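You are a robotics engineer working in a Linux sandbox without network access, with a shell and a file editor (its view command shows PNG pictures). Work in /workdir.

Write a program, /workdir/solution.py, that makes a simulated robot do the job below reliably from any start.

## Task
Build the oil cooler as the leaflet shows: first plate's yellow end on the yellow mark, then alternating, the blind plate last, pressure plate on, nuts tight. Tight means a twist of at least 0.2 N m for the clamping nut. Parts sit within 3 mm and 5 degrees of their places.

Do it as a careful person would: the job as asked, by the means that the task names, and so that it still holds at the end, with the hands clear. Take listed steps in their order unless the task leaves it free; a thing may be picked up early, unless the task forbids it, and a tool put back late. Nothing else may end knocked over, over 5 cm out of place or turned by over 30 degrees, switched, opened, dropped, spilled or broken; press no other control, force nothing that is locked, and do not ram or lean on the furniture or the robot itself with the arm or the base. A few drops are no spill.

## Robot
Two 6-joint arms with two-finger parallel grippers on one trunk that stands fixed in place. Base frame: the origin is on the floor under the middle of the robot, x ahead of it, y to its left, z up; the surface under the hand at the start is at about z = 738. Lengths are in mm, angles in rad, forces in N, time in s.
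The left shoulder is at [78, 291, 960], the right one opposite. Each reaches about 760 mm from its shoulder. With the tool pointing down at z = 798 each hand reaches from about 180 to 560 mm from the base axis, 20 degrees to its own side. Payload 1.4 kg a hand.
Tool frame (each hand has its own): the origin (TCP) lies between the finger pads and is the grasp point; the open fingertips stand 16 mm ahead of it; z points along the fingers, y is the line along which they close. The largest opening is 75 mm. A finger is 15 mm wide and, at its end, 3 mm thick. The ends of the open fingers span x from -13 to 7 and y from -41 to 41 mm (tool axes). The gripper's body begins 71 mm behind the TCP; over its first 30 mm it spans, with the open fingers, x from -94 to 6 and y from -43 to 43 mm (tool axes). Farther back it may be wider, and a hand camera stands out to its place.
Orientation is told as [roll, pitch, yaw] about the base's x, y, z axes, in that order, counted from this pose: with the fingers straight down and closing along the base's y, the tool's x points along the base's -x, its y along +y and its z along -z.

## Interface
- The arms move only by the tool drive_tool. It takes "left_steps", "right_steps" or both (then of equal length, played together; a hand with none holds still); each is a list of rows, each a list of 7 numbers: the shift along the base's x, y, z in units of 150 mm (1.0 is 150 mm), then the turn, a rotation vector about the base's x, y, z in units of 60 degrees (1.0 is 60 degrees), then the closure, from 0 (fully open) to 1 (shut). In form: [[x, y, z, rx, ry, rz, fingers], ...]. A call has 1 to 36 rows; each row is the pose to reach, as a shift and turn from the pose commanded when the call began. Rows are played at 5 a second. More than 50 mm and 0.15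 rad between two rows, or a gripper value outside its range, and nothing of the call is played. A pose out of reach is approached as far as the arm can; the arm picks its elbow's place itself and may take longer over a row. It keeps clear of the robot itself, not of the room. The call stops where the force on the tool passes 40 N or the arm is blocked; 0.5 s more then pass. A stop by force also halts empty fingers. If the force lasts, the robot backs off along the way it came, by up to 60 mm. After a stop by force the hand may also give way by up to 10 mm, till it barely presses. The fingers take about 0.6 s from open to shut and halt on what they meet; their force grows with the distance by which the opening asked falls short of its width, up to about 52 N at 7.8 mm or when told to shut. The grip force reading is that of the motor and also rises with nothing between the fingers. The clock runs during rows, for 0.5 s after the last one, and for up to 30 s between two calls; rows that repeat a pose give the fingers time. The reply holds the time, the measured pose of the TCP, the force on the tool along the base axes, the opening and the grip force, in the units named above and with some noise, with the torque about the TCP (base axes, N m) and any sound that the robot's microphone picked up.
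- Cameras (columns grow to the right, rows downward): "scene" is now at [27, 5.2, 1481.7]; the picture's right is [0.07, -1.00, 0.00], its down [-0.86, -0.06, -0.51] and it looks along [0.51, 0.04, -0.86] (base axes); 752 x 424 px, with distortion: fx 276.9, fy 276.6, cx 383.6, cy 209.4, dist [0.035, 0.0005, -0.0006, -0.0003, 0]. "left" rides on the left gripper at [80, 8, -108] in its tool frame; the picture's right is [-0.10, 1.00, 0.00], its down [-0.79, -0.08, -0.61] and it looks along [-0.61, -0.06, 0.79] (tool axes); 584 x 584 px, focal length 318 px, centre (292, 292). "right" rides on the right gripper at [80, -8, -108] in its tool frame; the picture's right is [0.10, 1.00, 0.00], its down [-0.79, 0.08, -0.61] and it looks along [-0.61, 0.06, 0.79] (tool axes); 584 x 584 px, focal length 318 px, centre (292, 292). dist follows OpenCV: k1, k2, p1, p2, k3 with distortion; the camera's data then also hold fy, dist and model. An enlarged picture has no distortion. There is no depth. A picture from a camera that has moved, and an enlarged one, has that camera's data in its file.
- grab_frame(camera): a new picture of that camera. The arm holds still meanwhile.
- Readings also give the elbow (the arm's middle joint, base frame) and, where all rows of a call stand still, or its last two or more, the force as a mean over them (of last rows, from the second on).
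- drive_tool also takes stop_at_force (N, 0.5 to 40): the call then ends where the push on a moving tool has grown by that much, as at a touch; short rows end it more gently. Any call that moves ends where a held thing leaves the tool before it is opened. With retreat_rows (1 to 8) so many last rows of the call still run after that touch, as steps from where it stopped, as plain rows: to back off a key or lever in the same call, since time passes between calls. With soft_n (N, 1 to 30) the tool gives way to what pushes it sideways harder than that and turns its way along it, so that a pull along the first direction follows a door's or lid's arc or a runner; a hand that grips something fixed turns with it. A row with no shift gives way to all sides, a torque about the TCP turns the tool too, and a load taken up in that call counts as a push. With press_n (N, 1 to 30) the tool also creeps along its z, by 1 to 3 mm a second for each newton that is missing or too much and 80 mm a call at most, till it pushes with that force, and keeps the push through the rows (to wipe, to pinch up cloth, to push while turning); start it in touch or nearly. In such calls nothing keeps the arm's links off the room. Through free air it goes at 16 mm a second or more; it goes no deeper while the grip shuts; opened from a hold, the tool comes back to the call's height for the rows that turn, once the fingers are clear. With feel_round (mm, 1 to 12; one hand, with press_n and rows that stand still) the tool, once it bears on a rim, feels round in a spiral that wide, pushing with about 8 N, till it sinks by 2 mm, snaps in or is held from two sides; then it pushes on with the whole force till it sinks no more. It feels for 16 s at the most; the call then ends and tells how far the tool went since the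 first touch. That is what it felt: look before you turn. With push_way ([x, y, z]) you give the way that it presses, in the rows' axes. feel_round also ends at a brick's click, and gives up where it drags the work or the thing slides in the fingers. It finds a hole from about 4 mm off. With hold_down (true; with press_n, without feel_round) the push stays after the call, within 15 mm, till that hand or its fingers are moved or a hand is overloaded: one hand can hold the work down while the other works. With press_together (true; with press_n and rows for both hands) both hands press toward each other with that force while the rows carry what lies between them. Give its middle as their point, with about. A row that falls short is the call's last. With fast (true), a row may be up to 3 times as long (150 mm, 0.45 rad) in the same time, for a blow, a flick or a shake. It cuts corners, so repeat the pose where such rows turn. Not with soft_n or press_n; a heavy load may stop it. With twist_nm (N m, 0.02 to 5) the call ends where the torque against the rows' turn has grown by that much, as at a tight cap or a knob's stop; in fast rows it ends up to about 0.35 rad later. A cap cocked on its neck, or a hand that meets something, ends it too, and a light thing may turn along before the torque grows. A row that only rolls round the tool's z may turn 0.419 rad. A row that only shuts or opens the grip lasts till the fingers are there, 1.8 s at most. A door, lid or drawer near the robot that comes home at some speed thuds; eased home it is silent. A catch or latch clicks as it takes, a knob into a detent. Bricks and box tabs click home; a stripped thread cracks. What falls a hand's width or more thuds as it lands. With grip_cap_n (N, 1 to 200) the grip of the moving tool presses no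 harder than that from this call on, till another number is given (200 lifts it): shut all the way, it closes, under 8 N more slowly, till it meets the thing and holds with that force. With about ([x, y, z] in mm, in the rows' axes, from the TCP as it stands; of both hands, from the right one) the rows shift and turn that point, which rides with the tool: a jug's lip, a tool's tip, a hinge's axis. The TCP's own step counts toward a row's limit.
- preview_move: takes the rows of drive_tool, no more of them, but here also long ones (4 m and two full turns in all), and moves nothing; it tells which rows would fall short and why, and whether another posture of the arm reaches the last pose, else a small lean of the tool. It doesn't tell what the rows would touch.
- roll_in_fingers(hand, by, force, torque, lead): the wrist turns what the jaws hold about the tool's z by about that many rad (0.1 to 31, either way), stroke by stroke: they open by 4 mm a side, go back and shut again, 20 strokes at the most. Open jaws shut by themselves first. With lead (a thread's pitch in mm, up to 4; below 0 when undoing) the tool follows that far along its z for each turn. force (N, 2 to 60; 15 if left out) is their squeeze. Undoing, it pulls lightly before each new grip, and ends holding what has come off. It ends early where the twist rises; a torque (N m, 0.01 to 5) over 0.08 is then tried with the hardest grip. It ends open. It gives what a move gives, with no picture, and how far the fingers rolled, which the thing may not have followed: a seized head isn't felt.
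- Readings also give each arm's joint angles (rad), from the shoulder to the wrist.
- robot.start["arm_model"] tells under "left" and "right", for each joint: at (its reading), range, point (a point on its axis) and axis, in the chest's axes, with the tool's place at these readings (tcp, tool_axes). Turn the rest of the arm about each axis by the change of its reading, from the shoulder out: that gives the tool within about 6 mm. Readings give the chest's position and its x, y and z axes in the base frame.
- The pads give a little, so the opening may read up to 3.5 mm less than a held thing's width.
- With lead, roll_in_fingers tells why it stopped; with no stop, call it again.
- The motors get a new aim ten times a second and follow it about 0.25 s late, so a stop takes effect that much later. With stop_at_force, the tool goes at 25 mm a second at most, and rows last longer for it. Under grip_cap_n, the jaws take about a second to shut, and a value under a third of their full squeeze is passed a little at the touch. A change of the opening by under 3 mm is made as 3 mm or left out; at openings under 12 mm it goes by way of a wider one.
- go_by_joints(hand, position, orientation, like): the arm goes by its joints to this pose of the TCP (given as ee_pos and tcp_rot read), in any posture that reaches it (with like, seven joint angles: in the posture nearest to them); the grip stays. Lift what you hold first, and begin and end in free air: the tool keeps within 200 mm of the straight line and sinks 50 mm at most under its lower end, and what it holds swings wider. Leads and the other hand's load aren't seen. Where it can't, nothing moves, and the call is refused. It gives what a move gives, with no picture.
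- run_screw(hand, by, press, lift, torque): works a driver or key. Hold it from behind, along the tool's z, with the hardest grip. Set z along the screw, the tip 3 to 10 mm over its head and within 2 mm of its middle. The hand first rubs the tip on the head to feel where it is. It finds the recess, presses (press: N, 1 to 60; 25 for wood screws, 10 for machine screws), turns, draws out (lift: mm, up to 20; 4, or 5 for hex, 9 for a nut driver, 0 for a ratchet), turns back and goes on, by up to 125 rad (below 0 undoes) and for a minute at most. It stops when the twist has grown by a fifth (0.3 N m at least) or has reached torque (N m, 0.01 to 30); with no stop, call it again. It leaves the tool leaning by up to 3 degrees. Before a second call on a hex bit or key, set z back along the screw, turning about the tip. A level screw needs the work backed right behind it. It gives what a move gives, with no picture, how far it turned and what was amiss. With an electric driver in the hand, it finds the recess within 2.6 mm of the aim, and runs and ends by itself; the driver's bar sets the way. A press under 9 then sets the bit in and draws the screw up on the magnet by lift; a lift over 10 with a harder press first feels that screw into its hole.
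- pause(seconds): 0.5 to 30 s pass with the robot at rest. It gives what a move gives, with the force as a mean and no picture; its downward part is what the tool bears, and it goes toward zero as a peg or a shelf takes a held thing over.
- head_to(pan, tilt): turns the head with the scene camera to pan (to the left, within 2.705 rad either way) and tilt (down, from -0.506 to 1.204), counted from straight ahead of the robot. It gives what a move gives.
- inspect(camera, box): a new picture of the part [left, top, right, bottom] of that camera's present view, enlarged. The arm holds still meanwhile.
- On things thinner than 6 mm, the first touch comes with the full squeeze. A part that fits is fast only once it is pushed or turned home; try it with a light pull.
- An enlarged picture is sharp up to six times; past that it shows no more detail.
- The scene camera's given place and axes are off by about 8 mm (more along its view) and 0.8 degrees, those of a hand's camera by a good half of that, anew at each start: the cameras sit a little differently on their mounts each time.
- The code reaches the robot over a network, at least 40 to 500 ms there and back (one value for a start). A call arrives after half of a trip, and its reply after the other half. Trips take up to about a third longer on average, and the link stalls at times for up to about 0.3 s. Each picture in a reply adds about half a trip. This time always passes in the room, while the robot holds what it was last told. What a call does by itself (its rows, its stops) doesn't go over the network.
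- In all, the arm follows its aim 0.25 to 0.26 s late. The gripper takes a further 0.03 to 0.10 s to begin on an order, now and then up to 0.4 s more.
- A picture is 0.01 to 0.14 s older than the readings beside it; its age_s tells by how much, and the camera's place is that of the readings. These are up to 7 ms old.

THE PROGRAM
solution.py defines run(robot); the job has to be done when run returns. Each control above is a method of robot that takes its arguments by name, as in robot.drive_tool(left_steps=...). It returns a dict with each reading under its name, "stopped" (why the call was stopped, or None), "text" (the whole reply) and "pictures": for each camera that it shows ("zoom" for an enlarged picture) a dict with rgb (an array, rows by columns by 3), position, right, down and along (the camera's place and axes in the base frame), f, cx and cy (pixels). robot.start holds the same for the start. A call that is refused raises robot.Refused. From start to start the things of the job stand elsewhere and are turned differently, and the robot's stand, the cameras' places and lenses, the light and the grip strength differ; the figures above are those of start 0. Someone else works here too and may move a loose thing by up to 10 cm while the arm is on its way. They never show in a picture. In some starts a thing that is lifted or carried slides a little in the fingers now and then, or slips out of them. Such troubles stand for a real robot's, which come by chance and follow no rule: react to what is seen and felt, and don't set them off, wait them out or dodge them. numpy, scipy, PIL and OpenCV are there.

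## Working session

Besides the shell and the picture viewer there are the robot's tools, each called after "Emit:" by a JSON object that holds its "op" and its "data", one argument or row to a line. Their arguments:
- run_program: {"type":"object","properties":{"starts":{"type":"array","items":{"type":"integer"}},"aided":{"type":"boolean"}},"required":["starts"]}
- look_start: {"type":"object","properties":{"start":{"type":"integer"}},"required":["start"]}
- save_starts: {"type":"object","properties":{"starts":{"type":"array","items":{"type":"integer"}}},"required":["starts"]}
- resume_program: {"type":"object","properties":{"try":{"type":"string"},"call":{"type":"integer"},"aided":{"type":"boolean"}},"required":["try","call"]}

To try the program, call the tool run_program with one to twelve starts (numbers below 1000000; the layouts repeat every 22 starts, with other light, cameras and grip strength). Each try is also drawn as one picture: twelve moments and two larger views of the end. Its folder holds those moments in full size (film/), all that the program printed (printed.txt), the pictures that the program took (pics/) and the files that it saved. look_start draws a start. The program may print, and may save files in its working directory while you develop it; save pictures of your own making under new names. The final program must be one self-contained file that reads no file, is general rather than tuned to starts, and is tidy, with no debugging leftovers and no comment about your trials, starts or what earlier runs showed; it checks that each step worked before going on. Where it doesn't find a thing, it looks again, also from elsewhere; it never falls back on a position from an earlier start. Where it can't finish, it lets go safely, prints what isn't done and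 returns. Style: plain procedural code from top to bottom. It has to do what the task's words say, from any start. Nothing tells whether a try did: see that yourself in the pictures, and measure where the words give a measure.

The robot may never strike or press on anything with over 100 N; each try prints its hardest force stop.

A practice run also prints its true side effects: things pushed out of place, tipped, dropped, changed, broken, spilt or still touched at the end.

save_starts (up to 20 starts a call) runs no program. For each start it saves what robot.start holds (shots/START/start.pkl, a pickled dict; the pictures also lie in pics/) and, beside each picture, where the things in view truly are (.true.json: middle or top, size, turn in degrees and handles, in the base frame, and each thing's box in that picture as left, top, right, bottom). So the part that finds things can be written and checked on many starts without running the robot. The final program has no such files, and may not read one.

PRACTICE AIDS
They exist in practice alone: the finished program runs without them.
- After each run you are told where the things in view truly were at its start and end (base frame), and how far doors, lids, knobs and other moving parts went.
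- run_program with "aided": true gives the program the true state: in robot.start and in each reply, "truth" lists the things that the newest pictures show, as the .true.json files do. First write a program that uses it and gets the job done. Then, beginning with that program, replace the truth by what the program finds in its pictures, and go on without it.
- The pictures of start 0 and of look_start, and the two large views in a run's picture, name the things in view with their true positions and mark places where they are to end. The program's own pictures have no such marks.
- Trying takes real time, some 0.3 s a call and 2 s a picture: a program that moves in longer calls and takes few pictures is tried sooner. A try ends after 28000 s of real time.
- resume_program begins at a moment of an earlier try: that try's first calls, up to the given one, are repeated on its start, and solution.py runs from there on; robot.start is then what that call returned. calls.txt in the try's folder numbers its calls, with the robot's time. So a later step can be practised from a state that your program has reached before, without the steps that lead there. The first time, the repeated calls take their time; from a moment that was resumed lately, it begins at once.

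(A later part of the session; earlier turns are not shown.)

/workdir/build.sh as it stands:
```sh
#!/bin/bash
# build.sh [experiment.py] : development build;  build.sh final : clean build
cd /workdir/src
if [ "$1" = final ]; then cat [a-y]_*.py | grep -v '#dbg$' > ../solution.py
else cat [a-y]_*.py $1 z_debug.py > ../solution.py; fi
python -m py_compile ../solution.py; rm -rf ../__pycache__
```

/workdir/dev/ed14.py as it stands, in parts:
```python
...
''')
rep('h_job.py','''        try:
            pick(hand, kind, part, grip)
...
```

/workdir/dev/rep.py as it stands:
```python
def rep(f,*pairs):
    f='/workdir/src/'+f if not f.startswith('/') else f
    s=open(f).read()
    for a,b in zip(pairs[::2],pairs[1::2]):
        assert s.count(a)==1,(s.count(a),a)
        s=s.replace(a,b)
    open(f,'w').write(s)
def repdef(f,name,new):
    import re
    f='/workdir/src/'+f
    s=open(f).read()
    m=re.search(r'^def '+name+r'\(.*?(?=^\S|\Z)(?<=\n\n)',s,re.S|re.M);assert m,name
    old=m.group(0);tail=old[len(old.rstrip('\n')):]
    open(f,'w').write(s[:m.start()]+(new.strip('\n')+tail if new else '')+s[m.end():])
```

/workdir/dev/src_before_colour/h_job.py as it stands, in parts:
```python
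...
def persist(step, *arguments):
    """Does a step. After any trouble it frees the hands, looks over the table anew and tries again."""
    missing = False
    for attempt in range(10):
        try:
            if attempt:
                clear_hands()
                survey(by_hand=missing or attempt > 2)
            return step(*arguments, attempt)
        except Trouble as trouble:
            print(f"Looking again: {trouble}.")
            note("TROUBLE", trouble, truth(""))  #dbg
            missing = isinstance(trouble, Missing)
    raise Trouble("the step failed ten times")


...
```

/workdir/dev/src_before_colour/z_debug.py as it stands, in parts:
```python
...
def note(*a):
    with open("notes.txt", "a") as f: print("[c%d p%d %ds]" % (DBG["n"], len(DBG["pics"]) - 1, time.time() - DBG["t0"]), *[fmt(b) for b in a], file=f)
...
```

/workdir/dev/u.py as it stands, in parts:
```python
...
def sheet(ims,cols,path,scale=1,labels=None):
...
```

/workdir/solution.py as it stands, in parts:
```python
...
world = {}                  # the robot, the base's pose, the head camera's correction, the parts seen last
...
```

```bash
cd /workdir && python - <<'E'
import sys;sys.path.insert(0,'dev')
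from rep import *
rep('h_job.py','''        except Trouble as trouble:
            print(f"Looking again''','''        except (Trouble, world["robot"].Refused) as trouble:
            print(f"Looking again''')
E
./build.sh final && wc -l solution.py && awk 'length>120' solution.py; python dev/names.py; grep -n "note(\|trace(\|dbg\|DBG\|truth\|pickle\|open(\|imwrite\|checkpoint" solution.py; python -m pyflakes solution.py 2>/dev/null; grep -n "#" solution.py | grep -v "# ----"
```

```text
1695 solution.py
21:TIP = 12.3                  # fingertips ahead of the TCP
22:DROOP = np.array([0, 0.004, 0.007, 0, 0, 0])      # of the joints behind their motors, under the arm's weight
23:BASE_HEIGHT = 52.0          # top of the cooler's base over the table
25:PLATE_ON_RAILS = 16.0       # top of a plate's sheet over the table
29:KNURL_HEIGHT = 12.0         # the nut's wide upper part; a narrower collar is under it
38:BODIES = {"plate": [((-95, -29, -2), (95, 29, 2))],       # the boxes that a part fills, by two corners each
42:world = {}                  # the robot, the base's pose, the head camera's correction, the parts seen last
43:arms = {}                   # for each hand: its readings, its commanded pose and its calibration
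188:BLUE, YELLOW, LINE, DARK, ANY = range(5)    # what lies on the inner side of an edge
556:FRICTION = np.array([0.0055, 0.013, 0.007, 0.0045, 0.005, 0.0045])     # how far each joint trails its command
557:STIFFNESS = np.array([80.0, 80.0, 80.0, 10.0, 10.0, 10.0])             # N m per rad of each joint
558:LEVER = np.array([480.0, 520.0, 330.0, 240.0, 170.0, 90.0])            # mm at the work per rad of each joint
559:PLAY = 0.0024                                                          # of the first joint, behind its motor
978:OUT_OF_REACH = 1000.0       # the least that a pose costs which the arm cannot take
979:FAILURE = 25.0              # what a grip costs more for each time that it has failed
1177:            quarters = np.searchsorted([33, 112], tilt_of(rest) / DEG)       # of a turn, that it will settle at
1287:    arms[hand]["failed"].append(T @ grip["hold"])      # taken back once the fingers have closed on the part
1441:THREAD = 7.7                # how far a nut runs down its stud
1444:TWIST = 0.3                 # N m: the 0.2 that make a nut tight, and the friction in the wrist
1532:        if "left the tool" not in str(stop):        # which is how fingers that skid over the knurl are reported
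```

Emit:
{"op": "run_program", "data": {
  "starts": [20,21,504,505,502,503,501,509,511,518,520,521]
}}

```text
start 20: the program ran to its end; ended at 1777 s after 1172 calls; force stops 0; side effects: none; picture: runs/049_start20/film.png
truly, at the start (base frame, mm): channel plate middle [377.0, 380.0, 753.0], turned -94.0 degrees; channel plate middle [465.0, 374.0, 753.0], turned -94.0 degrees; channel plate middle [552.0, 368.0, 753.0], turned -94.0 degrees; channel plate middle [640.0, 363.0, 753.0], turned -94.0 degrees; channel plate middle [368.0, -147.0, 753.0], turned -86.0 degrees; channel plate middle [456.0, -142.0, 753.0], turned -86.0 degrees; channel plate middle [544.0, -136.0, 753.0], turned -86.0 degrees; channel plate middle [632.0, -130.0, 753.0], turned -86.0 degrees; blind plate middle [662.0, 154.0, 753.0], turned -93.0 degrees; pressure plate middle [402.0, 114.0, 754.0], turned -94.0 degrees; clamping nut middle [420.0, 511.0, 745.0], turned 106.0 degrees; clamping nut middle [685.0, 500.0, 745.0], turned -85.0 degrees; clamping nut middle [459.0, -277.0, 745.0], turned -59.0 degrees; clamping nut middle [581.0, -279.0, 745.0], turned -121.0 degrees; drive shaft middle [470.0, -421.0, 824.0], turned -91.0 degrees; distance tube middle [471.0, -363.0, 819.0], turned -91.0 degrees
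truly, at the end (base frame, mm): channel plate middle [533.0, 115.0, 791.0], turned -91.0 degrees; channel plate middle [533.0, 115.0, 795.0], turned 89.0 degrees; pressure plate middle [534.0, 114.0, 842.0], turned -91.0 degrees; clamping nut middle [570.0, 63.0, 841.0], turned 6.0 degrees; clamping nut middle [496.0, 64.0, 841.0], turned 75.0 degrees; clamping nut middle [571.0, 167.0, 841.0], turned -79.0 degrees; clamping nut middle [497.0, 168.0, 841.0], turned -152.0 degrees; filter candle middle [440.0, -560.0, 809.0], turned -91.0 degrees; retaining cap middle [372.0, -508.0, 745.0], turned -91.0 degrees; bronze bush middle [364.0, -638.0, 752.0], turned -91.0 degrees; filter candle middle [440.0, -616.0, 809.0], turned -91.0 degrees; distance tube middle [469.0, -479.0, 819.0], turned -91.0 degrees; drive shaft middle [470.0, -421.0, 824.0], turned -91.0 degrees; filter candle middle [496.0, -561.0, 809.0], turned -91.0 degrees; filter candle middle [495.0, -617.0, 809.0], turned -91.0 degrees; distance tube middle [471.0, -363.0, 819.0], turned -91.0 degrees
Looking again: the left arm was stopped: stopped in row 6 (left hand): the held thing left the tool; the commanded pose is now the measured one.
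Looking again: the nut has left the fingers.

start 21: the program ran to its end; ended at 1474 s after 955 calls; force stops 0; side effects: none; picture: runs/049_start21/film.png
truly, at the start (base frame, mm): channel plate middle [381.0, 310.0, 749.0], turned -90.0 degrees; channel plate middle [469.0, 310.0, 749.0], turned -90.0 degrees; channel plate middle [557.0, 310.0, 749.0], turned -90.0 degrees; channel plate middle [645.0, 310.0, 749.0], turned -90.0 degrees; channel plate middle [378.0, -191.0, 749.0], turned -79.0 degrees; channel plate middle [465.0, -175.0, 749.0], turned -79.0 degrees; channel plate middle [551.0, -159.0, 749.0], turned -79.0 degrees; channel plate middle [638.0, -143.0, 749.0], turned -79.0 degrees; blind plate middle [631.0, 89.0, 749.0], turned -87.0 degrees; pressure plate middle [395.0, 70.0, 750.0], turned -91.0 degrees; clamping nut middle [419.0, 443.0, 741.0], turned 45.0 degrees; clamping nut middle [553.0, 471.0, 741.0], turned -109.0 degrees; clamping nut middle [589.0, -336.0, 741.0], turned -118.0 degrees; clamping nut middle [521.0, -335.0, 741.0], turned -77.0 degrees; distance tube middle [470.0, -397.0, 815.0], turned -89.0 degrees; drive shaft middle [471.0, -455.0, 819.0], turned -89.0 degrees
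truly, at the end (base frame, mm): channel plate middle [518.0, 82.0, 795.0], turned -89.0 degrees; channel plate middle [517.0, 82.0, 787.0], turned -89.0 degrees; channel plate middle [518.0, 82.0, 791.0], turned 91.0 degrees; pressure plate middle [517.0, 82.0, 837.0], turned -89.0 degrees; clamping nut middle [555.0, 32.0, 836.0], turned -8.0 degrees; clamping nut middle [553.0, 135.0, 836.0], turned -154.0 degrees; clamping nut middle [481.0, 30.0, 836.0], turned -170.0 degrees; clamping nut middle [479.0, 134.0, 836.0], turned -109.0 degrees; retaining cap middle [375.0, -545.0, 740.0], turned -89.0 degrees; filter candle middle [445.0, -596.0, 804.0], turned -89.0 degrees; distance tube middle [472.0, -513.0, 815.0], turned -89.0 degrees; bronze bush middle [372.0, -675.0, 747.0], turned -89.0 degrees; filter candle middle [446.0, -652.0, 804.0], turned -89.0 degrees; drive shaft middle [471.0, -455.0, 819.0], turned -89.0 degrees; distance tube middle [470.0, -397.0, 815.0], turned -89.0 degrees; filter candle middle [501.0, -595.0, 804.0], turned -89.0 degrees

start 504: the program ran to its end; ended at 1882 s after 1119 calls; force stops 0; side effects: none; picture: runs/049_start504/film.png
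truly, at the start (base frame, mm): channel plate middle [377.0, 380.0, 753.0], turned -94.0 degrees; channel plate middle [465.0, 374.0, 753.0], turned -94.0 degrees; channel plate middle [552.0, 368.0, 753.0], turned -94.0 degrees; channel plate middle [640.0, 363.0, 753.0], turned -94.0 degrees; channel plate middle [368.0, -147.0, 753.0], turned -86.0 degrees; channel plate middle [456.0, -141.0, 753.0], turned -86.0 degrees; channel plate middle [544.0, -136.0, 753.0], turned -86.0 degrees; channel plate middle [632.0, -130.0, 753.0], turned -86.0 degrees; blind plate middle [662.0, 154.0, 753.0], turned -93.0 degrees; pressure plate middle [402.0, 114.0, 754.0], turned -94.0 degrees; clamping nut middle [419.0, 511.0, 745.0], turned 106.0 degrees; clamping nut middle [459.0, -277.0, 745.0], turned -59.0 degrees; clamping nut middle [581.0, -279.0, 745.0], turned -121.0 degrees; drive shaft middle [470.0, -421.0, 824.0], turned -91.0 degrees; distance tube middle [471.0, -363.0, 819.0], turned -91.0 degrees; distance tube middle [469.0, -479.0, 819.0], turned -91.0 degrees
truly, at the end (base frame, mm): channel plate middle [533.0, 115.0, 791.0], turned -90.0 degrees; channel plate middle [534.0, 115.0, 795.0], turned 89.0 degrees; pressure plate middle [533.0, 115.0, 842.0], turned -91.0 degrees; clamping nut middle [570.0, 63.0, 841.0], turned 12.0 degrees; clamping nut middle [496.0, 64.0, 841.0], turned -124.0 degrees; clamping nut middle [571.0, 167.0, 841.0], turned -67.0 degrees; clamping nut middle [497.0, 168.0, 841.0], turned -143.0 degrees; filter candle middle [440.0, -560.0, 809.0], turned -91.0 degrees; retaining cap middle [372.0, -507.0, 745.0], turned -91.0 degrees; bronze bush middle [364.0, -637.0, 752.0], turned -91.0 degrees; filter candle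 middle [440.0, -616.0, 809.0], turned -91.0 degrees; distance tube middle [469.0, -479.0, 819.0], turned -91.0 degrees; drive shaft middle [470.0, -421.0, 824.0], turned -91.0 degrees; filter candle middle [496.0, -561.0, 809.0], turned -91.0 degrees; filter candle middle [496.0, -617.0, 809.0], turned -91.0 degrees; distance tube middle [471.0, -363.0, 819.0], turned -91.0 degrees

start 505: the program ran to its end; ended at 1520 s after 960 calls; force stops 0; side effects: none; picture: runs/049_start505/film.png
truly, at the start (base frame, mm): channel plate middle [381.0, 310.0, 749.0], turned -90.0 degrees; channel plate middle [469.0, 310.0, 749.0], turned -90.0 degrees; channel plate middle [557.0, 310.0, 749.0], turned -90.0 degrees; channel plate middle [645.0, 310.0, 749.0], turned -90.0 degrees; channel plate middle [378.0, -191.0, 749.0], turned -79.0 degrees; channel plate middle [465.0, -175.0, 749.0], turned -79.0 degrees; channel plate middle [551.0, -159.0, 749.0], turned -79.0 degrees; channel plate middle [638.0, -143.0, 749.0], turned -79.0 degrees; blind plate middle [631.0, 89.0, 749.0], turned -87.0 degrees; pressure plate middle [395.0, 70.0, 750.0], turned -91.0 degrees; clamping nut middle [419.0, 443.0, 741.0], turned 45.0 degrees; clamping nut middle [553.0, 471.0, 741.0], turned -109.0 degrees; clamping nut middle [589.0, -336.0, 741.0], turned -118.0 degrees; clamping nut middle [521.0, -335.0, 741.0], turned -77.0 degrees; distance tube middle [469.0, -397.0, 815.0], turned -89.0 degrees; drive shaft middle [471.0, -455.0, 819.0], turned -89.0 degrees
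truly, at the end (base frame, mm): channel plate middle [517.0, 82.0, 787.0], turned -89.0 degrees; channel plate middle [517.0, 82.0, 791.0], turned 91.0 degrees; pressure plate middle [518.0, 82.0, 837.0], turned -89.0 degrees; clamping nut middle [555.0, 32.0, 836.0], turned -32.0 degrees; clamping nut middle [553.0, 135.0, 836.0], turned -176.0 degrees; clamping nut middle [481.0, 30.0, 836.0], turned -142.0 degrees; clamping nut middle [479.0, 134.0, 836.0], turned -69.0 degrees; retaining cap middle [375.0, -545.0, 740.0], turned -89.0 degrees; filter candle middle [445.0, -596.0, 804.0], turned -89.0 degrees; distance tube middle [472.0, -513.0, 815.0], turned -89.0 degrees; bronze bush middle [372.0, -675.0, 747.0], turned -89.0 degrees; filter candle middle [446.0, -652.0, 804.0], turned -89.0 degrees; drive shaft middle [471.0, -455.0, 819.0], turned -89.0 degrees; distance tube middle [469.0, -397.0, 815.0], turned -89.0 degrees; filter candle middle [501.0, -595.0, 804.0], turned -89.0 degrees; shaft holder middle [471.0, -455.0, 761.0], turned -89.0 degrees

start 502: the program ran to its end; ended at 1944 s after 807 calls; force stops 0; side effects: none; picture: runs/049_start502/film.png
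truly, at the start (base frame, mm): channel plate middle [398.0, 329.0, 763.0], turned -89.0 degrees; channel plate middle [486.0, 331.0, 763.0], turned -89.0 degrees; channel plate middle [574.0, 333.0, 763.0], turned -89.0 degrees; channel plate middle [662.0, 335.0, 763.0], turned -89.0 degrees; channel plate middle [372.0, -127.0, 763.0], turned -99.0 degrees; channel plate middle [459.0, -140.0, 763.0], turned -99.0 degrees; channel plate middle [546.0, -153.0, 763.0], turned -99.0 degrees; channel plate middle [633.0, -166.0, 763.0], turned -99.0 degrees; blind plate middle [657.0, 114.0, 763.0], turned -98.0 degrees; pressure plate middle [411.0, 101.0, 764.0], turned -87.0 degrees; clamping nut middle [383.0, 485.0, 755.0], turned -74.0 degrees; clamping nut middle [516.0, 467.0, 755.0], turned 13.0 degrees; clamping nut middle [385.0, -294.0, 755.0], turned -126.0 degrees; clamping nut middle [533.0, -303.0, 755.0], turned -110.0 degrees; drive shaft middle [458.0, -435.0, 833.0], turned -93.0 degrees; distance tube middle [461.0, -377.0, 829.0], turned -93.0 degrees
truly, at the end (base frame, mm): channel plate middle [541.0, 98.0, 805.0], turned 87.0 degrees; channel plate middle [541.0, 100.0, 801.0], turned -93.0 degrees; channel plate middle [541.0, 98.0, 813.0], turned 87.0 degrees; channel plate middle [541.0, 99.0, 829.0], turned 87.0 degrees; channel plate middle [542.0, 99.0, 809.0], turned -93.0 degrees; channel plate middle [541.0, 98.0, 817.0], turned -93.0 degrees; channel plate middle [540.0, 98.0, 821.0], turned 87.0 degrees; channel plate middle [541.0, 99.0, 825.0], turned -93.0 degrees; blind plate middle [627.0, 101.0, 752.0], turned -98.0 degrees; pressure plate middle [411.0, 101.0, 764.0], turned -87.0 degrees; clamping nut middle [383.0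, 485.0, 755.0], turned -74.0 degrees; clamping nut middle [516.0, 467.0, 755.0], turned 13.0 degrees; clamping nut middle [385.0, -294.0, 755.0], turned -126.0 degrees; clamping nut middle [533.0, -303.0, 755.0], turned -110.0 degrees; filter candle middle [423.0, -573.0, 818.0], turned -93.0 degrees; retaining cap middle [357.0, -518.0, 754.0], turned -93.0 degrees
Looking again: the fingers did not close on the plate.
Looking again: the plate has left the fingers.
Looking again: no plate was found that a hand can get at.
Looking again: no plate was found that a hand can get at.
Looking again: no plate was found that a hand can get at.
Looking again: no plate was found that a hand can get at.
Looking again: no plate was found that a hand can get at.
Looking again: no plate was found that a hand can get at.
Looking again: no plate was found that a hand can get at.
Looking again: no plate was found that a hand can get at.
Looking again: no plate was found that a hand can get at.
Stopped: the step failed ten times. Not done: the blind plate, the pressure plate, nut 1, nut 2, nut 3, nut 4, tightening the nuts.

start 503: the program ran to its end; ended at 1596 s after 1103 calls; force stops 0; side effects: none; picture: runs/049_start503/film.png
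truly, at the start (base frame, mm): channel plate middle [410.0, 390.0, 761.0], turned -100.0 degrees; channel plate middle [497.0, 375.0, 761.0], turned -100.0 degrees; channel plate middle [584.0, 360.0, 761.0], turned -100.0 degrees; channel plate middle [671.0, 346.0, 761.0], turned -100.0 degrees; channel plate middle [338.0, -91.0, 761.0], turned -98.0 degrees; channel plate middle [425.0, -103.0, 761.0], turned -98.0 degrees; channel plate middle [513.0, -115.0, 761.0], turned -98.0 degrees; channel plate middle [600.0, -126.0, 761.0], turned -98.0 degrees; blind plate middle [646.0, 139.0, 761.0], turned -96.0 degrees; pressure plate middle [387.0, 136.0, 762.0], turned -102.0 degrees; clamping nut middle [535.0, 505.0, 753.0], turned -28.0 degrees; clamping nut middle [636.0, 490.0, 753.0], turned -84.0 degrees; clamping nut middle [346.0, -263.0, 753.0], turned -65.0 degrees; clamping nut middle [522.0, -263.0, 753.0], turned -109.0 degrees; distance tube middle [404.0, -478.0, 827.0], turned -96.0 degrees; drive shaft middle [410.0, -420.0, 831.0], turned -96.0 degrees
truly, at the end (base frame, mm): channel plate middle [526.0, 107.0, 803.0], turned 84.0 degrees; channel plate middle [525.0, 106.0, 807.0], turned -96.0 degrees; channel plate middle [525.0, 107.0, 799.0], turned -96.0 degrees; pressure plate middle [525.0, 106.0, 849.0], turned -96.0 degrees; clamping nut middle [556.0, 52.0, 848.0], turned -106.0 degrees; clamping nut middle [568.0, 155.0, 848.0], turned -151.0 degrees; clamping nut middle [483.0, 60.0, 848.0], turned -114.0 degrees; clamping nut middle [494.0, 163.0, 848.0], turned -104.0 degrees; filter candle middle [367.0, -556.0, 816.0], turned -96.0 degrees; filter candle middle [361.0, -612.0, 816.0], turned -96.0 degrees; bronze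 bush middle [284.0, -626.0, 759.0], turned -96.0 degrees; retaining cap middle [304.0, -497.0, 752.0], turned -96.0 degrees; distance tube middle [404.0, -478.0, 827.0], turned -96.0 degrees; filter candle middle [423.0, -563.0, 816.0], turned -96.0 degrees; filter candle middle [417.0, -618.0, 816.0], turned -96.0 degrees; drive shaft middle [410.0, -420.0, 831.0], turned -96.0 degrees
Looking again: the nut is not where it was.
Looking again: the right arm was stopped: the pose was not reached.
Looking again: the right arm was stopped: the pose was not reached.

start 501: the program ran to its end; ended at 1617 s after 923 calls; force stops 0; side effects: none; picture: runs/049_start501/film.png
truly, at the start (base frame, mm): channel plate middle [335.0, 388.0, 749.0], turned -84.0 degrees; channel plate middle [423.0, 397.0, 749.0], turned -84.0 degrees; channel plate middle [510.0, 405.0, 749.0], turned -84.0 degrees; channel plate middle [598.0, 414.0, 749.0], turned -84.0 degrees; channel plate middle [350.0, -112.0, 749.0], turned -86.0 degrees; channel plate middle [438.0, -105.0, 749.0], turned -86.0 degrees; channel plate middle [525.0, -98.0, 749.0], turned -86.0 degrees; channel plate middle [613.0, -92.0, 749.0], turned -86.0 degrees; blind plate middle [619.0, 157.0, 749.0], turned -95.0 degrees; pressure plate middle [371.0, 125.0, 750.0], turned -90.0 degrees; clamping nut middle [345.0, 522.0, 741.0], turned 98.0 degrees; clamping nut middle [448.0, 542.0, 741.0], turned -54.0 degrees; clamping nut middle [396.0, -263.0, 741.0], turned -57.0 degrees; clamping nut middle [456.0, -249.0, 741.0], turned -87.0 degrees; distance tube middle [466.0, -443.0, 815.0], turned -88.0 degrees; drive shaft middle [464.0, -385.0, 820.0], turned -88.0 degrees
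truly, at the end (base frame, mm): channel plate middle [505.0, 152.0, 791.0], turned 92.0 degrees; channel plate middle [504.0, 153.0, 787.0], turned -88.0 degrees; pressure plate middle [504.0, 152.0, 838.0], turned -88.0 degrees; clamping nut middle [540.0, 206.0, 837.0], turned 20.0 degrees; clamping nut middle [543.0, 102.0, 837.0], turned -122.0 degrees; clamping nut middle [466.0, 204.0, 837.0], turned -84.0 degrees; clamping nut middle [469.0, 100.0, 837.0], turned -155.0 degrees; bronze bush middle [368.0, -606.0, 748.0], turned -88.0 degrees; filter candle middle [440.0, -526.0, 805.0], turned -88.0 degrees; retaining cap middle [370.0, -476.0, 741.0], turned -88.0 degrees; filter candle middle [442.0, -582.0, 805.0], turned -88.0 degrees; distance tube middle [466.0, -443.0, 815.0], turned -88.0 degrees; filter candle middle [496.0, -524.0, 805.0], turned -88.0 degrees; drive shaft middle [464.0, -385.0, 820.0], turned -88.0 degrees; filter candle middle [498.0, -580.0, 805.0], turned -88.0 degrees; candle holder middle [469.0, -553.0, 745.0], turned -88.0 degrees
Looking again: the nut is not where it was.

start 509: the program ran to its end; ended at 1786 s after 891 calls; force stops 0; side effects: none; picture: runs/049_start509/film.png
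truly, at the start (base frame, mm): channel plate middle [303.0, 372.0, 755.0], turned -85.0 degrees; channel plate middle [391.0, 380.0, 755.0], turned -85.0 degrees; channel plate middle [479.0, 387.0, 755.0], turned -85.0 degrees; channel plate middle [567.0, 394.0, 755.0], turned -85.0 degrees; channel plate middle [354.0, -138.0, 755.0], turned -85.0 degrees; channel plate middle [442.0, -130.0, 755.0], turned -85.0 degrees; channel plate middle [529.0, -122.0, 755.0], turned -85.0 degrees; channel plate middle [617.0, -114.0, 755.0], turned -85.0 degrees; blind plate middle [592.0, 168.0, 755.0], turned -84.0 degrees; pressure plate middle [340.0, 140.0, 756.0], turned -86.0 degrees; clamping nut middle [390.0, 506.0, 747.0], turned -86.0 degrees; clamping nut middle [531.0, 533.0, 747.0], turned -83.0 degrees; clamping nut middle [551.0, -292.0, 747.0], turned -116.0 degrees; clamping nut middle [648.0, -261.0, 747.0], turned -104.0 degrees; drive shaft middle [494.0, -407.0, 825.0], turned -84.0 degrees; distance tube middle [487.0, -349.0, 821.0], turned -84.0 degrees
truly, at the end (base frame, mm): channel plate middle [492.0, 133.0, 797.0], turned 96.0 degrees; channel plate middle [492.0, 133.0, 793.0], turned -84.0 degrees; pressure plate middle [492.0, 133.0, 843.0], turned -84.0 degrees; clamping nut middle [534.0, 86.0, 842.0], turned -156.0 degrees; clamping nut middle [522.0, 189.0, 842.0], turned -143.0 degrees; clamping nut middle [460.0, 78.0, 842.0], turned -162.0 degrees; clamping nut middle [449.0, 181.0, 842.0], turned -115.0 degrees; retaining cap middle [407.0, -505.0, 746.0], turned -84.0 degrees; bronze bush middle [415.0, -635.0, 753.0], turned -84.0 degrees; filter candle middle [481.0, -549.0, 810.0], turned -84.0 degrees; filter candle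 middle [487.0, -604.0, 810.0], turned -84.0 degrees; distance tube middle [500.0, -464.0, 821.0], turned -84.0 degrees; drive shaft middle [494.0, -407.0, 825.0], turned -84.0 degrees; plate rest middle [435.0, 383.0, 746.0], turned -85.0 degrees; distance tube middle [487.0, -349.0, 821.0], turned -84.0 degrees; filter candle middle [537.0, -543.0, 810.0], turned -84.0 degrees

start 511: the program ran to its end; ended at 1954 s after 1079 calls; force stops 0; side effects: none; picture: runs/049_start511/film.png
truly, at the start (base frame, mm): channel plate middle [375.0, 261.0, 762.0], turned -90.0 degrees; channel plate middle [463.0, 261.0, 762.0], turned -90.0 degrees; channel plate middle [551.0, 261.0, 762.0], turned -90.0 degrees; channel plate middle [639.0, 261.0, 762.0], turned -90.0 degrees; channel plate middle [394.0, -241.0, 762.0], turned -84.0 degrees; channel plate middle [481.0, -231.0, 762.0], turned -84.0 degrees; channel plate middle [568.0, -221.0, 762.0], turned -84.0 degrees; channel plate middle [656.0, -212.0, 762.0], turned -84.0 degrees; blind plate middle [657.0, 43.0, 762.0], turned -92.0 degrees; pressure plate middle [410.0, -1.0, 763.0], turned -84.0 degrees; clamping nut middle [425.0, 399.0, 754.0], turned -89.0 degrees; clamping nut middle [535.0, 411.0, 754.0], turned -70.0 degrees; clamping nut middle [453.0, -398.0, 754.0], turned 127.0 degrees; clamping nut middle [566.0, -414.0, 754.0], turned -78.0 degrees; distance tube middle [508.0, -466.0, 829.0], turned -86.0 degrees; drive shaft middle [512.0, -523.0, 833.0], turned -86.0 degrees
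truly, at the end (base frame, mm): channel plate middle [534.0, 16.0, 808.0], turned -86.0 degrees; channel plate middle [535.0, 15.0, 804.0], turned 94.0 degrees; channel plate middle [535.0, 15.0, 800.0], turned -87.0 degrees; channel plate middle [534.0, 15.0, 824.0], turned -86.0 degrees; channel plate middle [534.0, 16.0, 816.0], turned -86.0 degrees; channel plate middle [535.0, 17.0, 812.0], turned 94.0 degrees; channel plate middle [534.0, 16.0, 820.0], turned 93.0 degrees; pressure plate middle [534.0, 15.0, 851.0], turned -86.0 degrees; clamping nut middle [568.0, 70.0, 850.0], turned -128.0 degrees; clamping nut middle [574.0, -33.0, 850.0], turned -93.0 degrees; clamping nut middle [494.0, 66.0, 850.0], turned 42.0 degrees; clamping nut middle [500.0, -38.0, 850.0], turned -160.0 degrees; retaining cap middle [421.0, -618.0, 754.0], turned -86.0 degrees; distance tube middle [508.0, -465.0, 829.0], turned -86.0 degrees; drive shaft middle [512.0, -523.0, 833.0], turned -86.0 degrees; distance tube middle [515.0, -581.0, 829.0], turned -86.0 degrees

start 518: the program ran to its end; ended at 1769 s after 1165 calls; force stops 0; side effects: none; picture: runs/049_start518/film.png
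truly, at the start (base frame, mm): channel plate middle [351.0, 294.0, 754.0], turned -86.0 degrees; channel plate middle [439.0, 300.0, 754.0], turned -86.0 degrees; channel plate middle [527.0, 306.0, 754.0], turned -86.0 degrees; channel plate middle [615.0, 312.0, 754.0], turned -86.0 degrees; channel plate middle [390.0, -173.0, 754.0], turned -94.0 degrees; channel plate middle [478.0, -180.0, 754.0], turned -94.0 degrees; channel plate middle [566.0, -187.0, 754.0], turned -94.0 degrees; channel plate middle [653.0, -193.0, 754.0], turned -94.0 degrees; blind plate middle [644.0, 65.0, 754.0], turned -82.0 degrees; pressure plate middle [377.0, 53.0, 755.0], turned -91.0 degrees; clamping nut middle [445.0, 446.0, 746.0], turned 69.0 degrees; clamping nut middle [546.0, 462.0, 746.0], turned -102.0 degrees; clamping nut middle [412.0, -314.0, 746.0], turned 178.0 degrees; clamping nut middle [682.0, -325.0, 746.0], turned -97.0 degrees; distance tube middle [481.0, -414.0, 820.0], turned -88.0 degrees; drive shaft middle [483.0, -472.0, 824.0], turned -88.0 degrees
truly, at the end (base frame, mm): channel plate middle [526.0, 66.0, 800.0], turned -88.0 degrees; channel plate middle [526.0, 67.0, 796.0], turned 92.0 degrees; channel plate middle [525.0, 66.0, 792.0], turned -88.0 degrees; channel plate middle [525.0, 66.0, 815.0], turned -89.0 degrees; channel plate middle [525.0, 66.0, 804.0], turned 92.0 degrees; channel plate middle [525.0, 67.0, 808.0], turned -88.0 degrees; channel plate middle [526.0, 66.0, 811.0], turned 92.0 degrees; pressure plate middle [525.0, 66.0, 842.0], turned -89.0 degrees; clamping nut middle [563.0, 16.0, 841.0], turned 4.0 degrees; clamping nut middle [561.0, 120.0, 841.0], turned -154.0 degrees; clamping nut middle [487.0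, 118.0, 841.0], turned -164.0 degrees; clamping nut middle [489.0, 14.0, 841.0], turned -139.0 degrees; retaining cap middle [389.0, -562.0, 745.0], turned -88.0 degrees; filter candle middle [459.0, -612.0, 809.0], turned -88.0 degrees; distance tube middle [485.0, -530.0, 820.0], turned -88.0 degrees; drive shaft middle [483.0, -472.0, 824.0], turned -88.0 degrees
Looking again: the left arm was stopped: the pose was not reached.

start 520: the program ran to its end; ended at 1570 s after 1030 calls; force stops 0; side effects: none; picture: runs/049_start520/film.png
truly, at the start (base frame, mm): channel plate middle [363.0, 327.0, 762.0], turned -94.0 degrees; channel plate middle [451.0, 322.0, 762.0], turned -94.0 degrees; channel plate middle [539.0, 316.0, 762.0], turned -94.0 degrees; channel plate middle [626.0, 310.0, 762.0], turned -94.0 degrees; channel plate middle [351.0, -163.0, 762.0], turned -92.0 degrees; channel plate middle [439.0, -165.0, 762.0], turned -92.0 degrees; channel plate middle [527.0, -167.0, 762.0], turned -92.0 degrees; channel plate middle [615.0, -170.0, 762.0], turned -92.0 degrees; blind plate middle [627.0, 99.0, 762.0], turned -84.0 degrees; pressure plate middle [372.0, 89.0, 763.0], turned -85.0 degrees; clamping nut middle [375.0, 456.0, 754.0], turned -104.0 degrees; clamping nut middle [664.0, 460.0, 754.0], turned -101.0 degrees; clamping nut middle [349.0, -310.0, 754.0], turned 154.0 degrees; clamping nut middle [556.0, -343.0, 754.0], turned -86.0 degrees; distance tube middle [465.0, -395.0, 828.0], turned -89.0 degrees; drive shaft middle [465.0, -453.0, 832.0], turned -89.0 degrees
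truly, at the end (base frame, mm): channel plate middle [516.0, 85.0, 808.0], turned -90.0 degrees; channel plate middle [517.0, 84.0, 804.0], turned 91.0 degrees; channel plate middle [516.0, 85.0, 800.0], turned -89.0 degrees; pressure plate middle [516.0, 84.0, 850.0], turned -89.0 degrees; clamping nut middle [554.0, 33.0, 849.0], turned -150.0 degrees; clamping nut middle [552.0, 137.0, 849.0], turned -151.0 degrees; clamping nut middle [478.0, 136.0, 849.0], turned 173.0 degrees; clamping nut middle [480.0, 32.0, 849.0], turned -122.0 degrees; retaining cap middle [369.0, -542.0, 753.0], turned -89.0 degrees; filter candle middle [439.0, -593.0, 817.0], turned -89.0 degrees; distance tube middle [466.0, -511.0, 828.0], turned -89.0 degrees; bronze bush middle [365.0, -672.0, 760.0], turned -89.0 degrees; filter candle middle [440.0, -649.0, 817.0], turned -89.0 degrees; drive shaft middle [465.0, -453.0, 832.0], turned -89.0 degrees; distance tube middle [465.0, -395.0, 828.0], turned -89.0 degrees; filter candle middle [495.0, -592.0, 817.0], turned -89.0 degrees

start 521: the program ran to its end; ended at 1722 s after 933 calls; force stops 0; side effects: none; picture: runs/049_start521/film.png
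truly, at the start (base frame, mm): channel plate middle [353.0, 291.0, 746.0], turned -92.0 degrees; channel plate middle [441.0, 288.0, 746.0], turned -92.0 degrees; channel plate middle [529.0, 286.0, 746.0], turned -92.0 degrees; channel plate middle [617.0, 283.0, 746.0], turned -92.0 degrees; channel plate middle [333.0, -206.0, 746.0], turned -90.0 degrees; channel plate middle [421.0, -206.0, 746.0], turned -90.0 degrees; channel plate middle [509.0, -206.0, 746.0], turned -90.0 degrees; channel plate middle [597.0, -206.0, 746.0], turned -90.0 degrees; blind plate middle [614.0, 73.0, 746.0], turned -83.0 degrees; pressure plate middle [361.0, 65.0, 747.0], turned -89.0 degrees; clamping nut middle [359.0, 418.0, 738.0], turned -73.0 degrees; clamping nut middle [524.0, 415.0, 738.0], turned -101.0 degrees; clamping nut middle [449.0, -363.0, 738.0], turned -108.0 degrees; clamping nut middle [548.0, -362.0, 738.0], turned -58.0 degrees; plate rest middle [465.0, -206.0, 737.0], turned -90.0 degrees; plate rest middle [485.0, 287.0, 737.0], turned -92.0 degrees
truly, at the end (base frame, mm): channel plate middle [496.0, 43.0, 792.0], turned -92.0 degrees; channel plate middle [494.0, 44.0, 788.0], turned 88.0 degrees; channel plate middle [494.0, 44.0, 784.0], turned -92.0 degrees; channel plate middle [495.0, 44.0, 804.0], turned 88.0 degrees; channel plate middle [494.0, 44.0, 800.0], turned -92.0 degrees; channel plate middle [495.0, 43.0, 796.0], turned 88.0 degrees; channel plate middle [494.0, 44.0, 808.0], turned -92.0 degrees; pressure plate middle [494.0, 43.0, 835.0], turned -92.0 degrees; clamping nut middle [533.0, 95.0, 834.0], turned -141.0 degrees; clamping nut middle [530.0, -9.0, 834.0], turned -180.0 degrees; clamping nut middle [459.0,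 97.0, 834.0], turned -105.0 degrees; clamping nut middle [456.0, -7.0, 834.0], turned -86.0 degrees; distance tube middle [421.0, -549.0, 812.0], turned -92.0 degrees; retaining cap middle [323.0, -577.0, 738.0], turned -92.0 degrees; filter candle middle [391.0, -631.0, 802.0], turned -92.0 degrees; drive shaft middle [423.0, -491.0, 817.0], turned -92.0 degrees
```

```bash
cd /workdir && cp solution.py dev/final_049.py && cp -r src dev/src_049; ls runs/049_start502; ls runs/049_start502/pics | wc -l;  ls runs/049_start502/pics | head -5; head -c 600 runs/049_start502/calls.txt; grep -n "pause" runs/049_start502/calls.txt | head -5; grep -n pause runs/049_start503/calls.txt runs/049_start518/calls.txt
```

```text
calls.txt
film
film.png
pics
printed.txt
solution.py
934
000_left.json
000_left.png
000_right.json
000_right.png
000_scene.json
1 1.7 s drive_tool
2 2.7 s go_by_joints
3 5.0 s drive_tool
4 6.0 s go_by_joints
5 7.3 s head_to
6 8.6 s pause
7 8.9 s grab_frame
8 9.3 s inspect
9 10.0 s inspect
10 14.2 s drive_tool
11 14.5 s grab_frame
12 15.0 s grab_frame
13 17.1 s drive_tool
14 17.3 s grab_frame
15 17.8 s grab_frame
16 21.1 s drive_tool
17 21.4 s grab_frame
18 24.3 s drive_tool
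19 24.6 s grab_frame
20 27.7 s drive_tool
21 28.0 s grab_frame
22 31.5 s drive_tool
23 31.8 s grab_frame
24 37.2 s drive_tool
25 37.5 s grab_frame
26 40.7 s drive_tool
27 41.0 s grab_frame
28 46.5 s drive_tool
29 47.4 s go_by_joints
30 52.0 s drive_6:6 8.6 s pause
310:310 484.7 s pause
386:386 604.9 s pause
399:399 628.5 s pause
452:452 798.3 s pause
runs/049_start503/calls.txt:4:4 5.0 s pause
runs/049_start503/calls.txt:679:679 957.0 s pause
runs/049_start503/calls.txt:778:778 1151.1 s pause
runs/049_start503/calls.txt:797:797 1180.6 s pause
runs/049_start503/calls.txt:1103:1103 1595.9 s pause
runs/049_start518/calls.txt:6:6 7.9 s pause
runs/049_start518/calls.txt:522:522 728.4 s pause
runs/049_start518/calls.txt:1165:1165 1768.8 s pause
```

View /workdir/runs/049_start502/film.png

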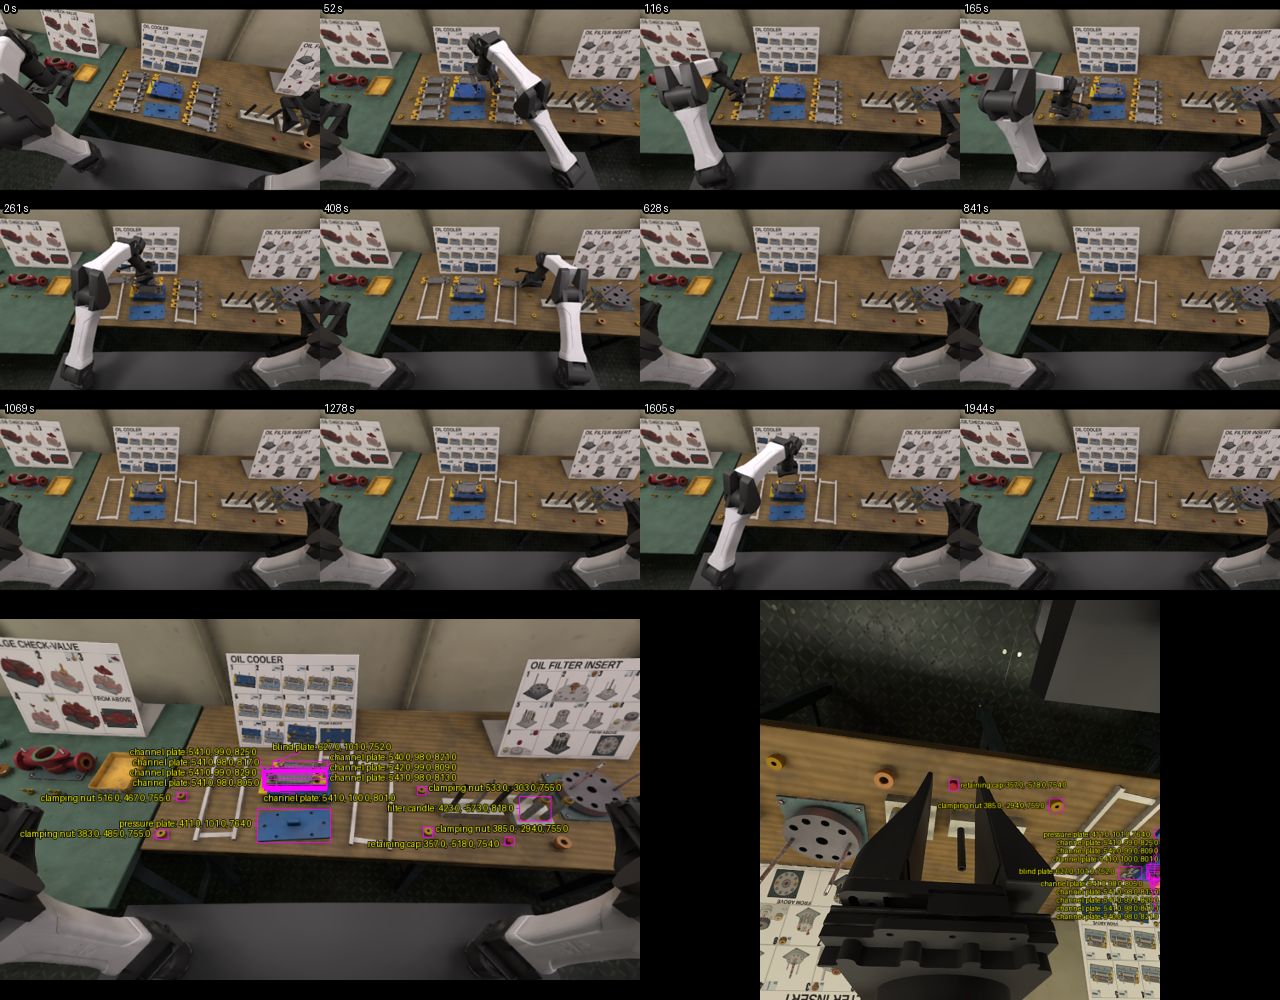

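```bash
cd /workdir; ls runs/049_start502/pics/*.png | sed 's/.*\///' | tr '\n' ' ' | cut -c1200-2400; echo; awk '$3=="grab_frame"||$3=="inspect"{n++; if($1>295&&$1<460) printf "%s:%d ",$1,n}' runs/049_start502/calls.txt; echo; sed -n '374,400p' runs/049_start502/calls.txt | tr '\n' ';'
```

```text
.png 310_left.png 313_left.png 315_left.png 318_left.png 326_left.png 328_left.png 331_left.png 336_left.png 338_left.png 341_left.png 355_zoom.png 356_zoom.png 357_zoom.png 358_zoom.png 359_zoom.png 361_zoom.png 362_zoom.png 363_zoom.png 365_left.png 367_left.png 374_left.png 376_left.png 383_left.png 385_left.png 387_left.png 390_left.png 397_left.png 400_left.png 410_left.png 415_left.png 417_left.png 419_left.png 435_zoom.png 436_zoom.png 437_zoom.png 438_zoom.png 439_zoom.png 440_zoom.png 441_zoom.png 442_zoom.png 445_zoom.png 446_zoom.png 447_zoom.png 449_left.png 451_left.png 455_right.png 457_right.png 460_zoom.png 462_zoom.png 463_zoom.png 464_zoom.png 465_zoom.png 466_zoom.png 467_zoom.png 468_zoom.png 469_zoom.png 470_zoom.png 471_zoom.png 472_zoom.png 473_zoom.png 474_zoom.png 475_zoom.png 476_zoom.png 478_zoom.png 479_zoom.png 480_zoom.png 481_zoom.png 482_zoom.png 483_zoom.png 484_zoom.png 485_zoom.png 486_zoom.png 487_zoom.png 488_zoom.png 489_zoom.png 490_zoom.png 491_zoom.png 493_zoom.png 494_zoom.png 495_zoom.png 496_zoom.png 497_zoom.png 498_zoom.png 499_zoom.png 502_zoom.png 503_zoom.png 504_zoom.png 506_left.png 508_left.png 512_right.png 514_right.png 517_zoom.


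374 591.3 s grab_frame;375 592.7 s drive_tool;376 593.0 s grab_frame;377 594.2 s drive_tool;378 595.2 s drive_tool;379 596.4 s drive_tool;380 597.4 s drive_tool;381 598.8 s drive_tool;382 599.8 s drive_tool;383 600.8 s drive_tool;384 602.2 s drive_tool;385 603.6 s drive_tool;386 604.9 s pause;387 606.3 s drive_tool;388 608.7 s drive_tool;389 613.5 s drive_tool;390 614.5 s go_by_joints;391 614.8 s inspect;392 615.2 s inspect;393 615.7 s inspect;394 623.6 s inspect;395 624.1 s inspect;396 624.7 s inspect;397 625.1 s inspect;398 625.6 s inspect;399 628.5 s pause;400 628.7 s inspect;
```

```bash
cd /workdir/dev && python - <<'E' && echo ok
from u import *
N=['336_left','338_left','341_left','415_left','417_left','419_left','449_left','455_right']
sheet([cv2.imread('../runs/049_start502/pics/%s.png'%n)[...,::-1] for n in N],4,'a.png',.62,N)
E
```

```text
ok
```

View /workdir/dev/a.png

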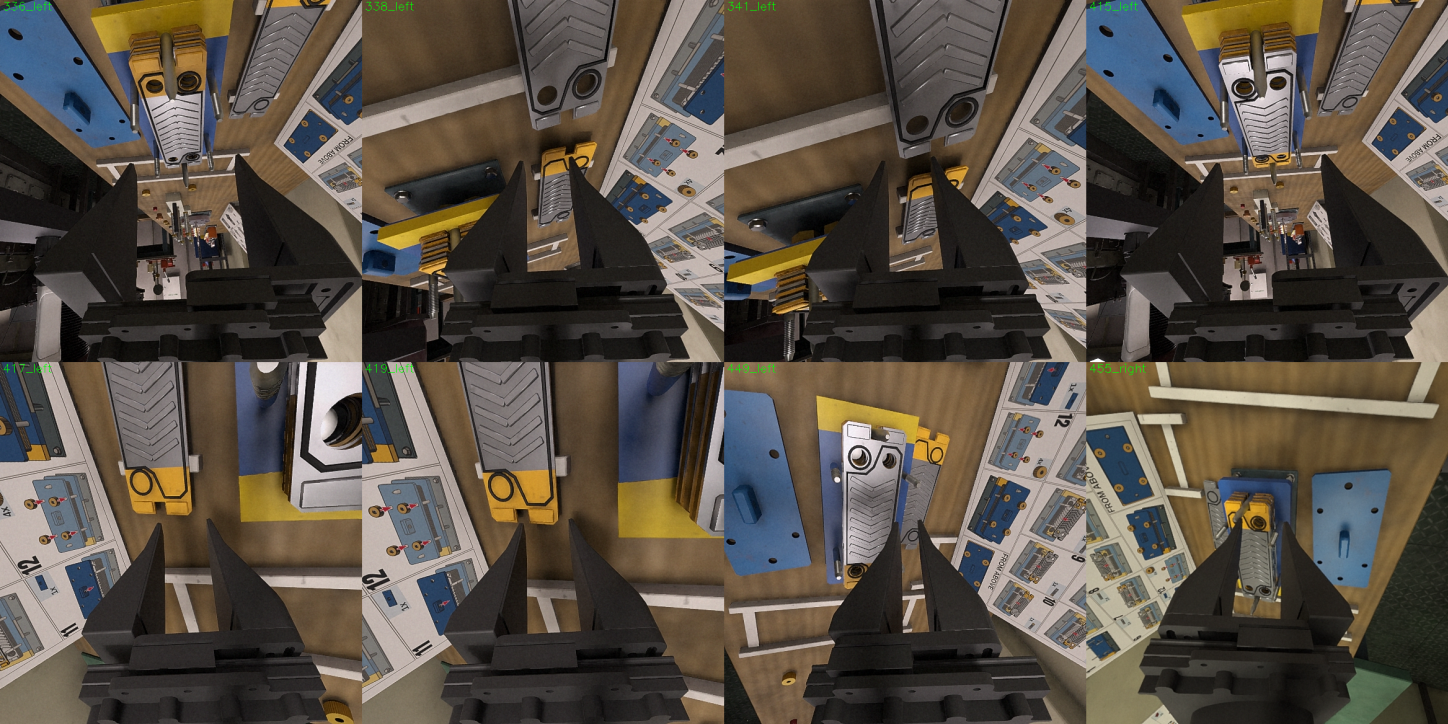

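```bash
cd /workdir/dev && python - <<'E' && echo ok
from u import *
N=['355_zoom','435_zoom','363_zoom','443_zoom']
import os
N=[n for n in N if os.path.exists('../runs/049_start502/pics/%s.png'%n)]
I=[cv2.imread('../runs/049_start502/pics/%s.png'%n)[...,::-1] for n in N[:2]]
sheet([i[40:300,200:560] for i in I],2,'a.png',1.9,N)
E
grep -n '"plate rest' -A8 ../shots/18/pics/000_scene.true.json | tr -d ' \n' | cut -c1-600
```

```text
ok
```

View /workdir/dev/a.png

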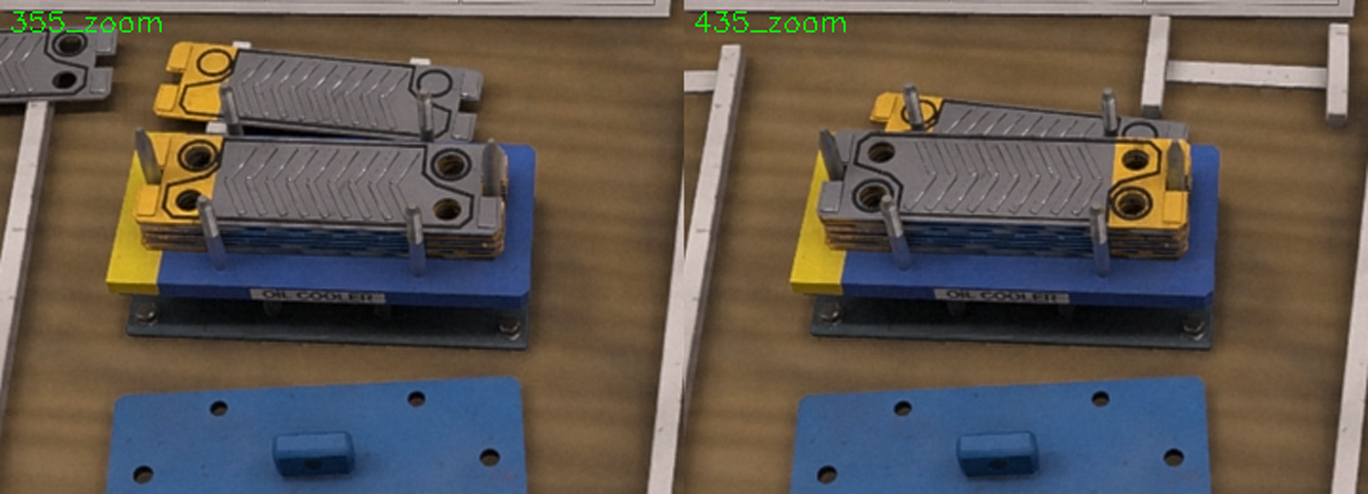

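```bash
cd /workdir && cat > dev/e20.py <<'E'

def run(robot):
    def show(tag, r):
        p = robot.grab_frame(camera="left"); s = robot.inspect(camera="scene", box=[290, 130, 432, 210])
        T = {t["name"] + str(t["size"]): t for x in (p, s) for t in x.get("truth") or [] if "blind" in t["name"] or ("rest" in t["name"] and max(t["size"]) < 200)}
        note(tag, r["left_ee_pos"], r["left_tcp_rot"], r["left_gripper_width"], r["left_grasp_force"], r["left_ft_force"], r["left_torque"], r["stopped"], [(t["name"], t["centre"], t["yaw"], t["tilt"]) for t in T.values()])
    show("start", robot.start)
    show("shut", robot.drive_tool(left_steps=[[0, 0, 0, 0, 0, 0, 1]] * 2))
    show("lift", robot.drive_tool(left_steps=[[0, 0, k * 7 / 150, 0, 0, 0, 1] for k in (1, 2, 3)]))
E
./build.sh ../dev/e20.py
```

```text
(no output)
```

Emit:
{"op": "resume_program", "data": {
  "try": "049_start502",
  "call": 383,
  "aided": true
}}

```text
start 502: the program ran to its end; ended at 606 s after 8 calls; force stops 0; side effects: pc plate is still touched; picture: runs/050_start502/film.png
truly, at the start (base frame, mm): channel plate middle [398.0, 329.0, 763.0], turned -89.0 degrees; channel plate middle [486.0, 331.0, 763.0], turned -89.0 degrees; channel plate middle [574.0, 333.0, 763.0], turned -89.0 degrees; channel plate middle [662.0, 335.0, 763.0], turned -89.0 degrees; channel plate middle [372.0, -127.0, 763.0], turned -99.0 degrees; channel plate middle [459.0, -140.0, 763.0], turned -99.0 degrees; channel plate middle [546.0, -153.0, 763.0], turned -99.0 degrees; channel plate middle [633.0, -166.0, 763.0], turned -99.0 degrees; blind plate middle [657.0, 114.0, 763.0], turned -98.0 degrees; pressure plate middle [411.0, 101.0, 764.0], turned -87.0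 degrees; clamping nut middle [383.0, 485.0, 755.0], turned -74.0 degrees; clamping nut middle [516.0, 467.0, 755.0], turned 13.0 degrees; clamping nut middle [385.0, -294.0, 755.0], turned -126.0 degrees; clamping nut middle [533.0, -303.0, 755.0], turned -110.0 degrees; drive shaft middle [458.0, -435.0, 833.0], turned -93.0 degrees; distance tube middle [461.0, -377.0, 829.0], turned -93.0 degrees
truly, at the end (base frame, mm): channel plate middle [541.0, 98.0, 805.0], turned 87.0 degrees; channel plate middle [541.0, 100.0, 801.0], turned -93.0 degrees; channel plate middle [541.0, 98.0, 813.0], turned 87.0 degrees; channel plate middle [541.0, 99.0, 829.0], turned 87.0 degrees; channel plate middle [542.0, 99.0, 809.0], turned -93.0 degrees; channel plate middle [541.0, 98.0, 817.0], turned -93.0 degrees; channel plate middle [540.0, 98.0, 821.0], turned 87.0 degrees; channel plate middle [541.0, 99.0, 825.0], turned -93.0 degrees; blind plate middle [629.0, 126.0, 822.0], turned -112.0 degrees; pressure plate middle [411.0, 101.0, 764.0], turned -87.0 degrees; clamping nut middle [385.0, -294.0, 755.0], turned -126.0 degrees; clamping nut middle [533.0, -303.0, 755.0], turned -110.0 degrees; plate rest middle [529.0, 333.0, 754.0], turned -88.0 degrees; cooler leaflet middle [827.0, 109.0, 880.0], turned -91.0 degrees; plate rest middle [675.0, -49.0, 754.0], turned -103.0 degrees; filter candle middle [423.0, -573.0, 818.0], turned -93.0 degrees
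```

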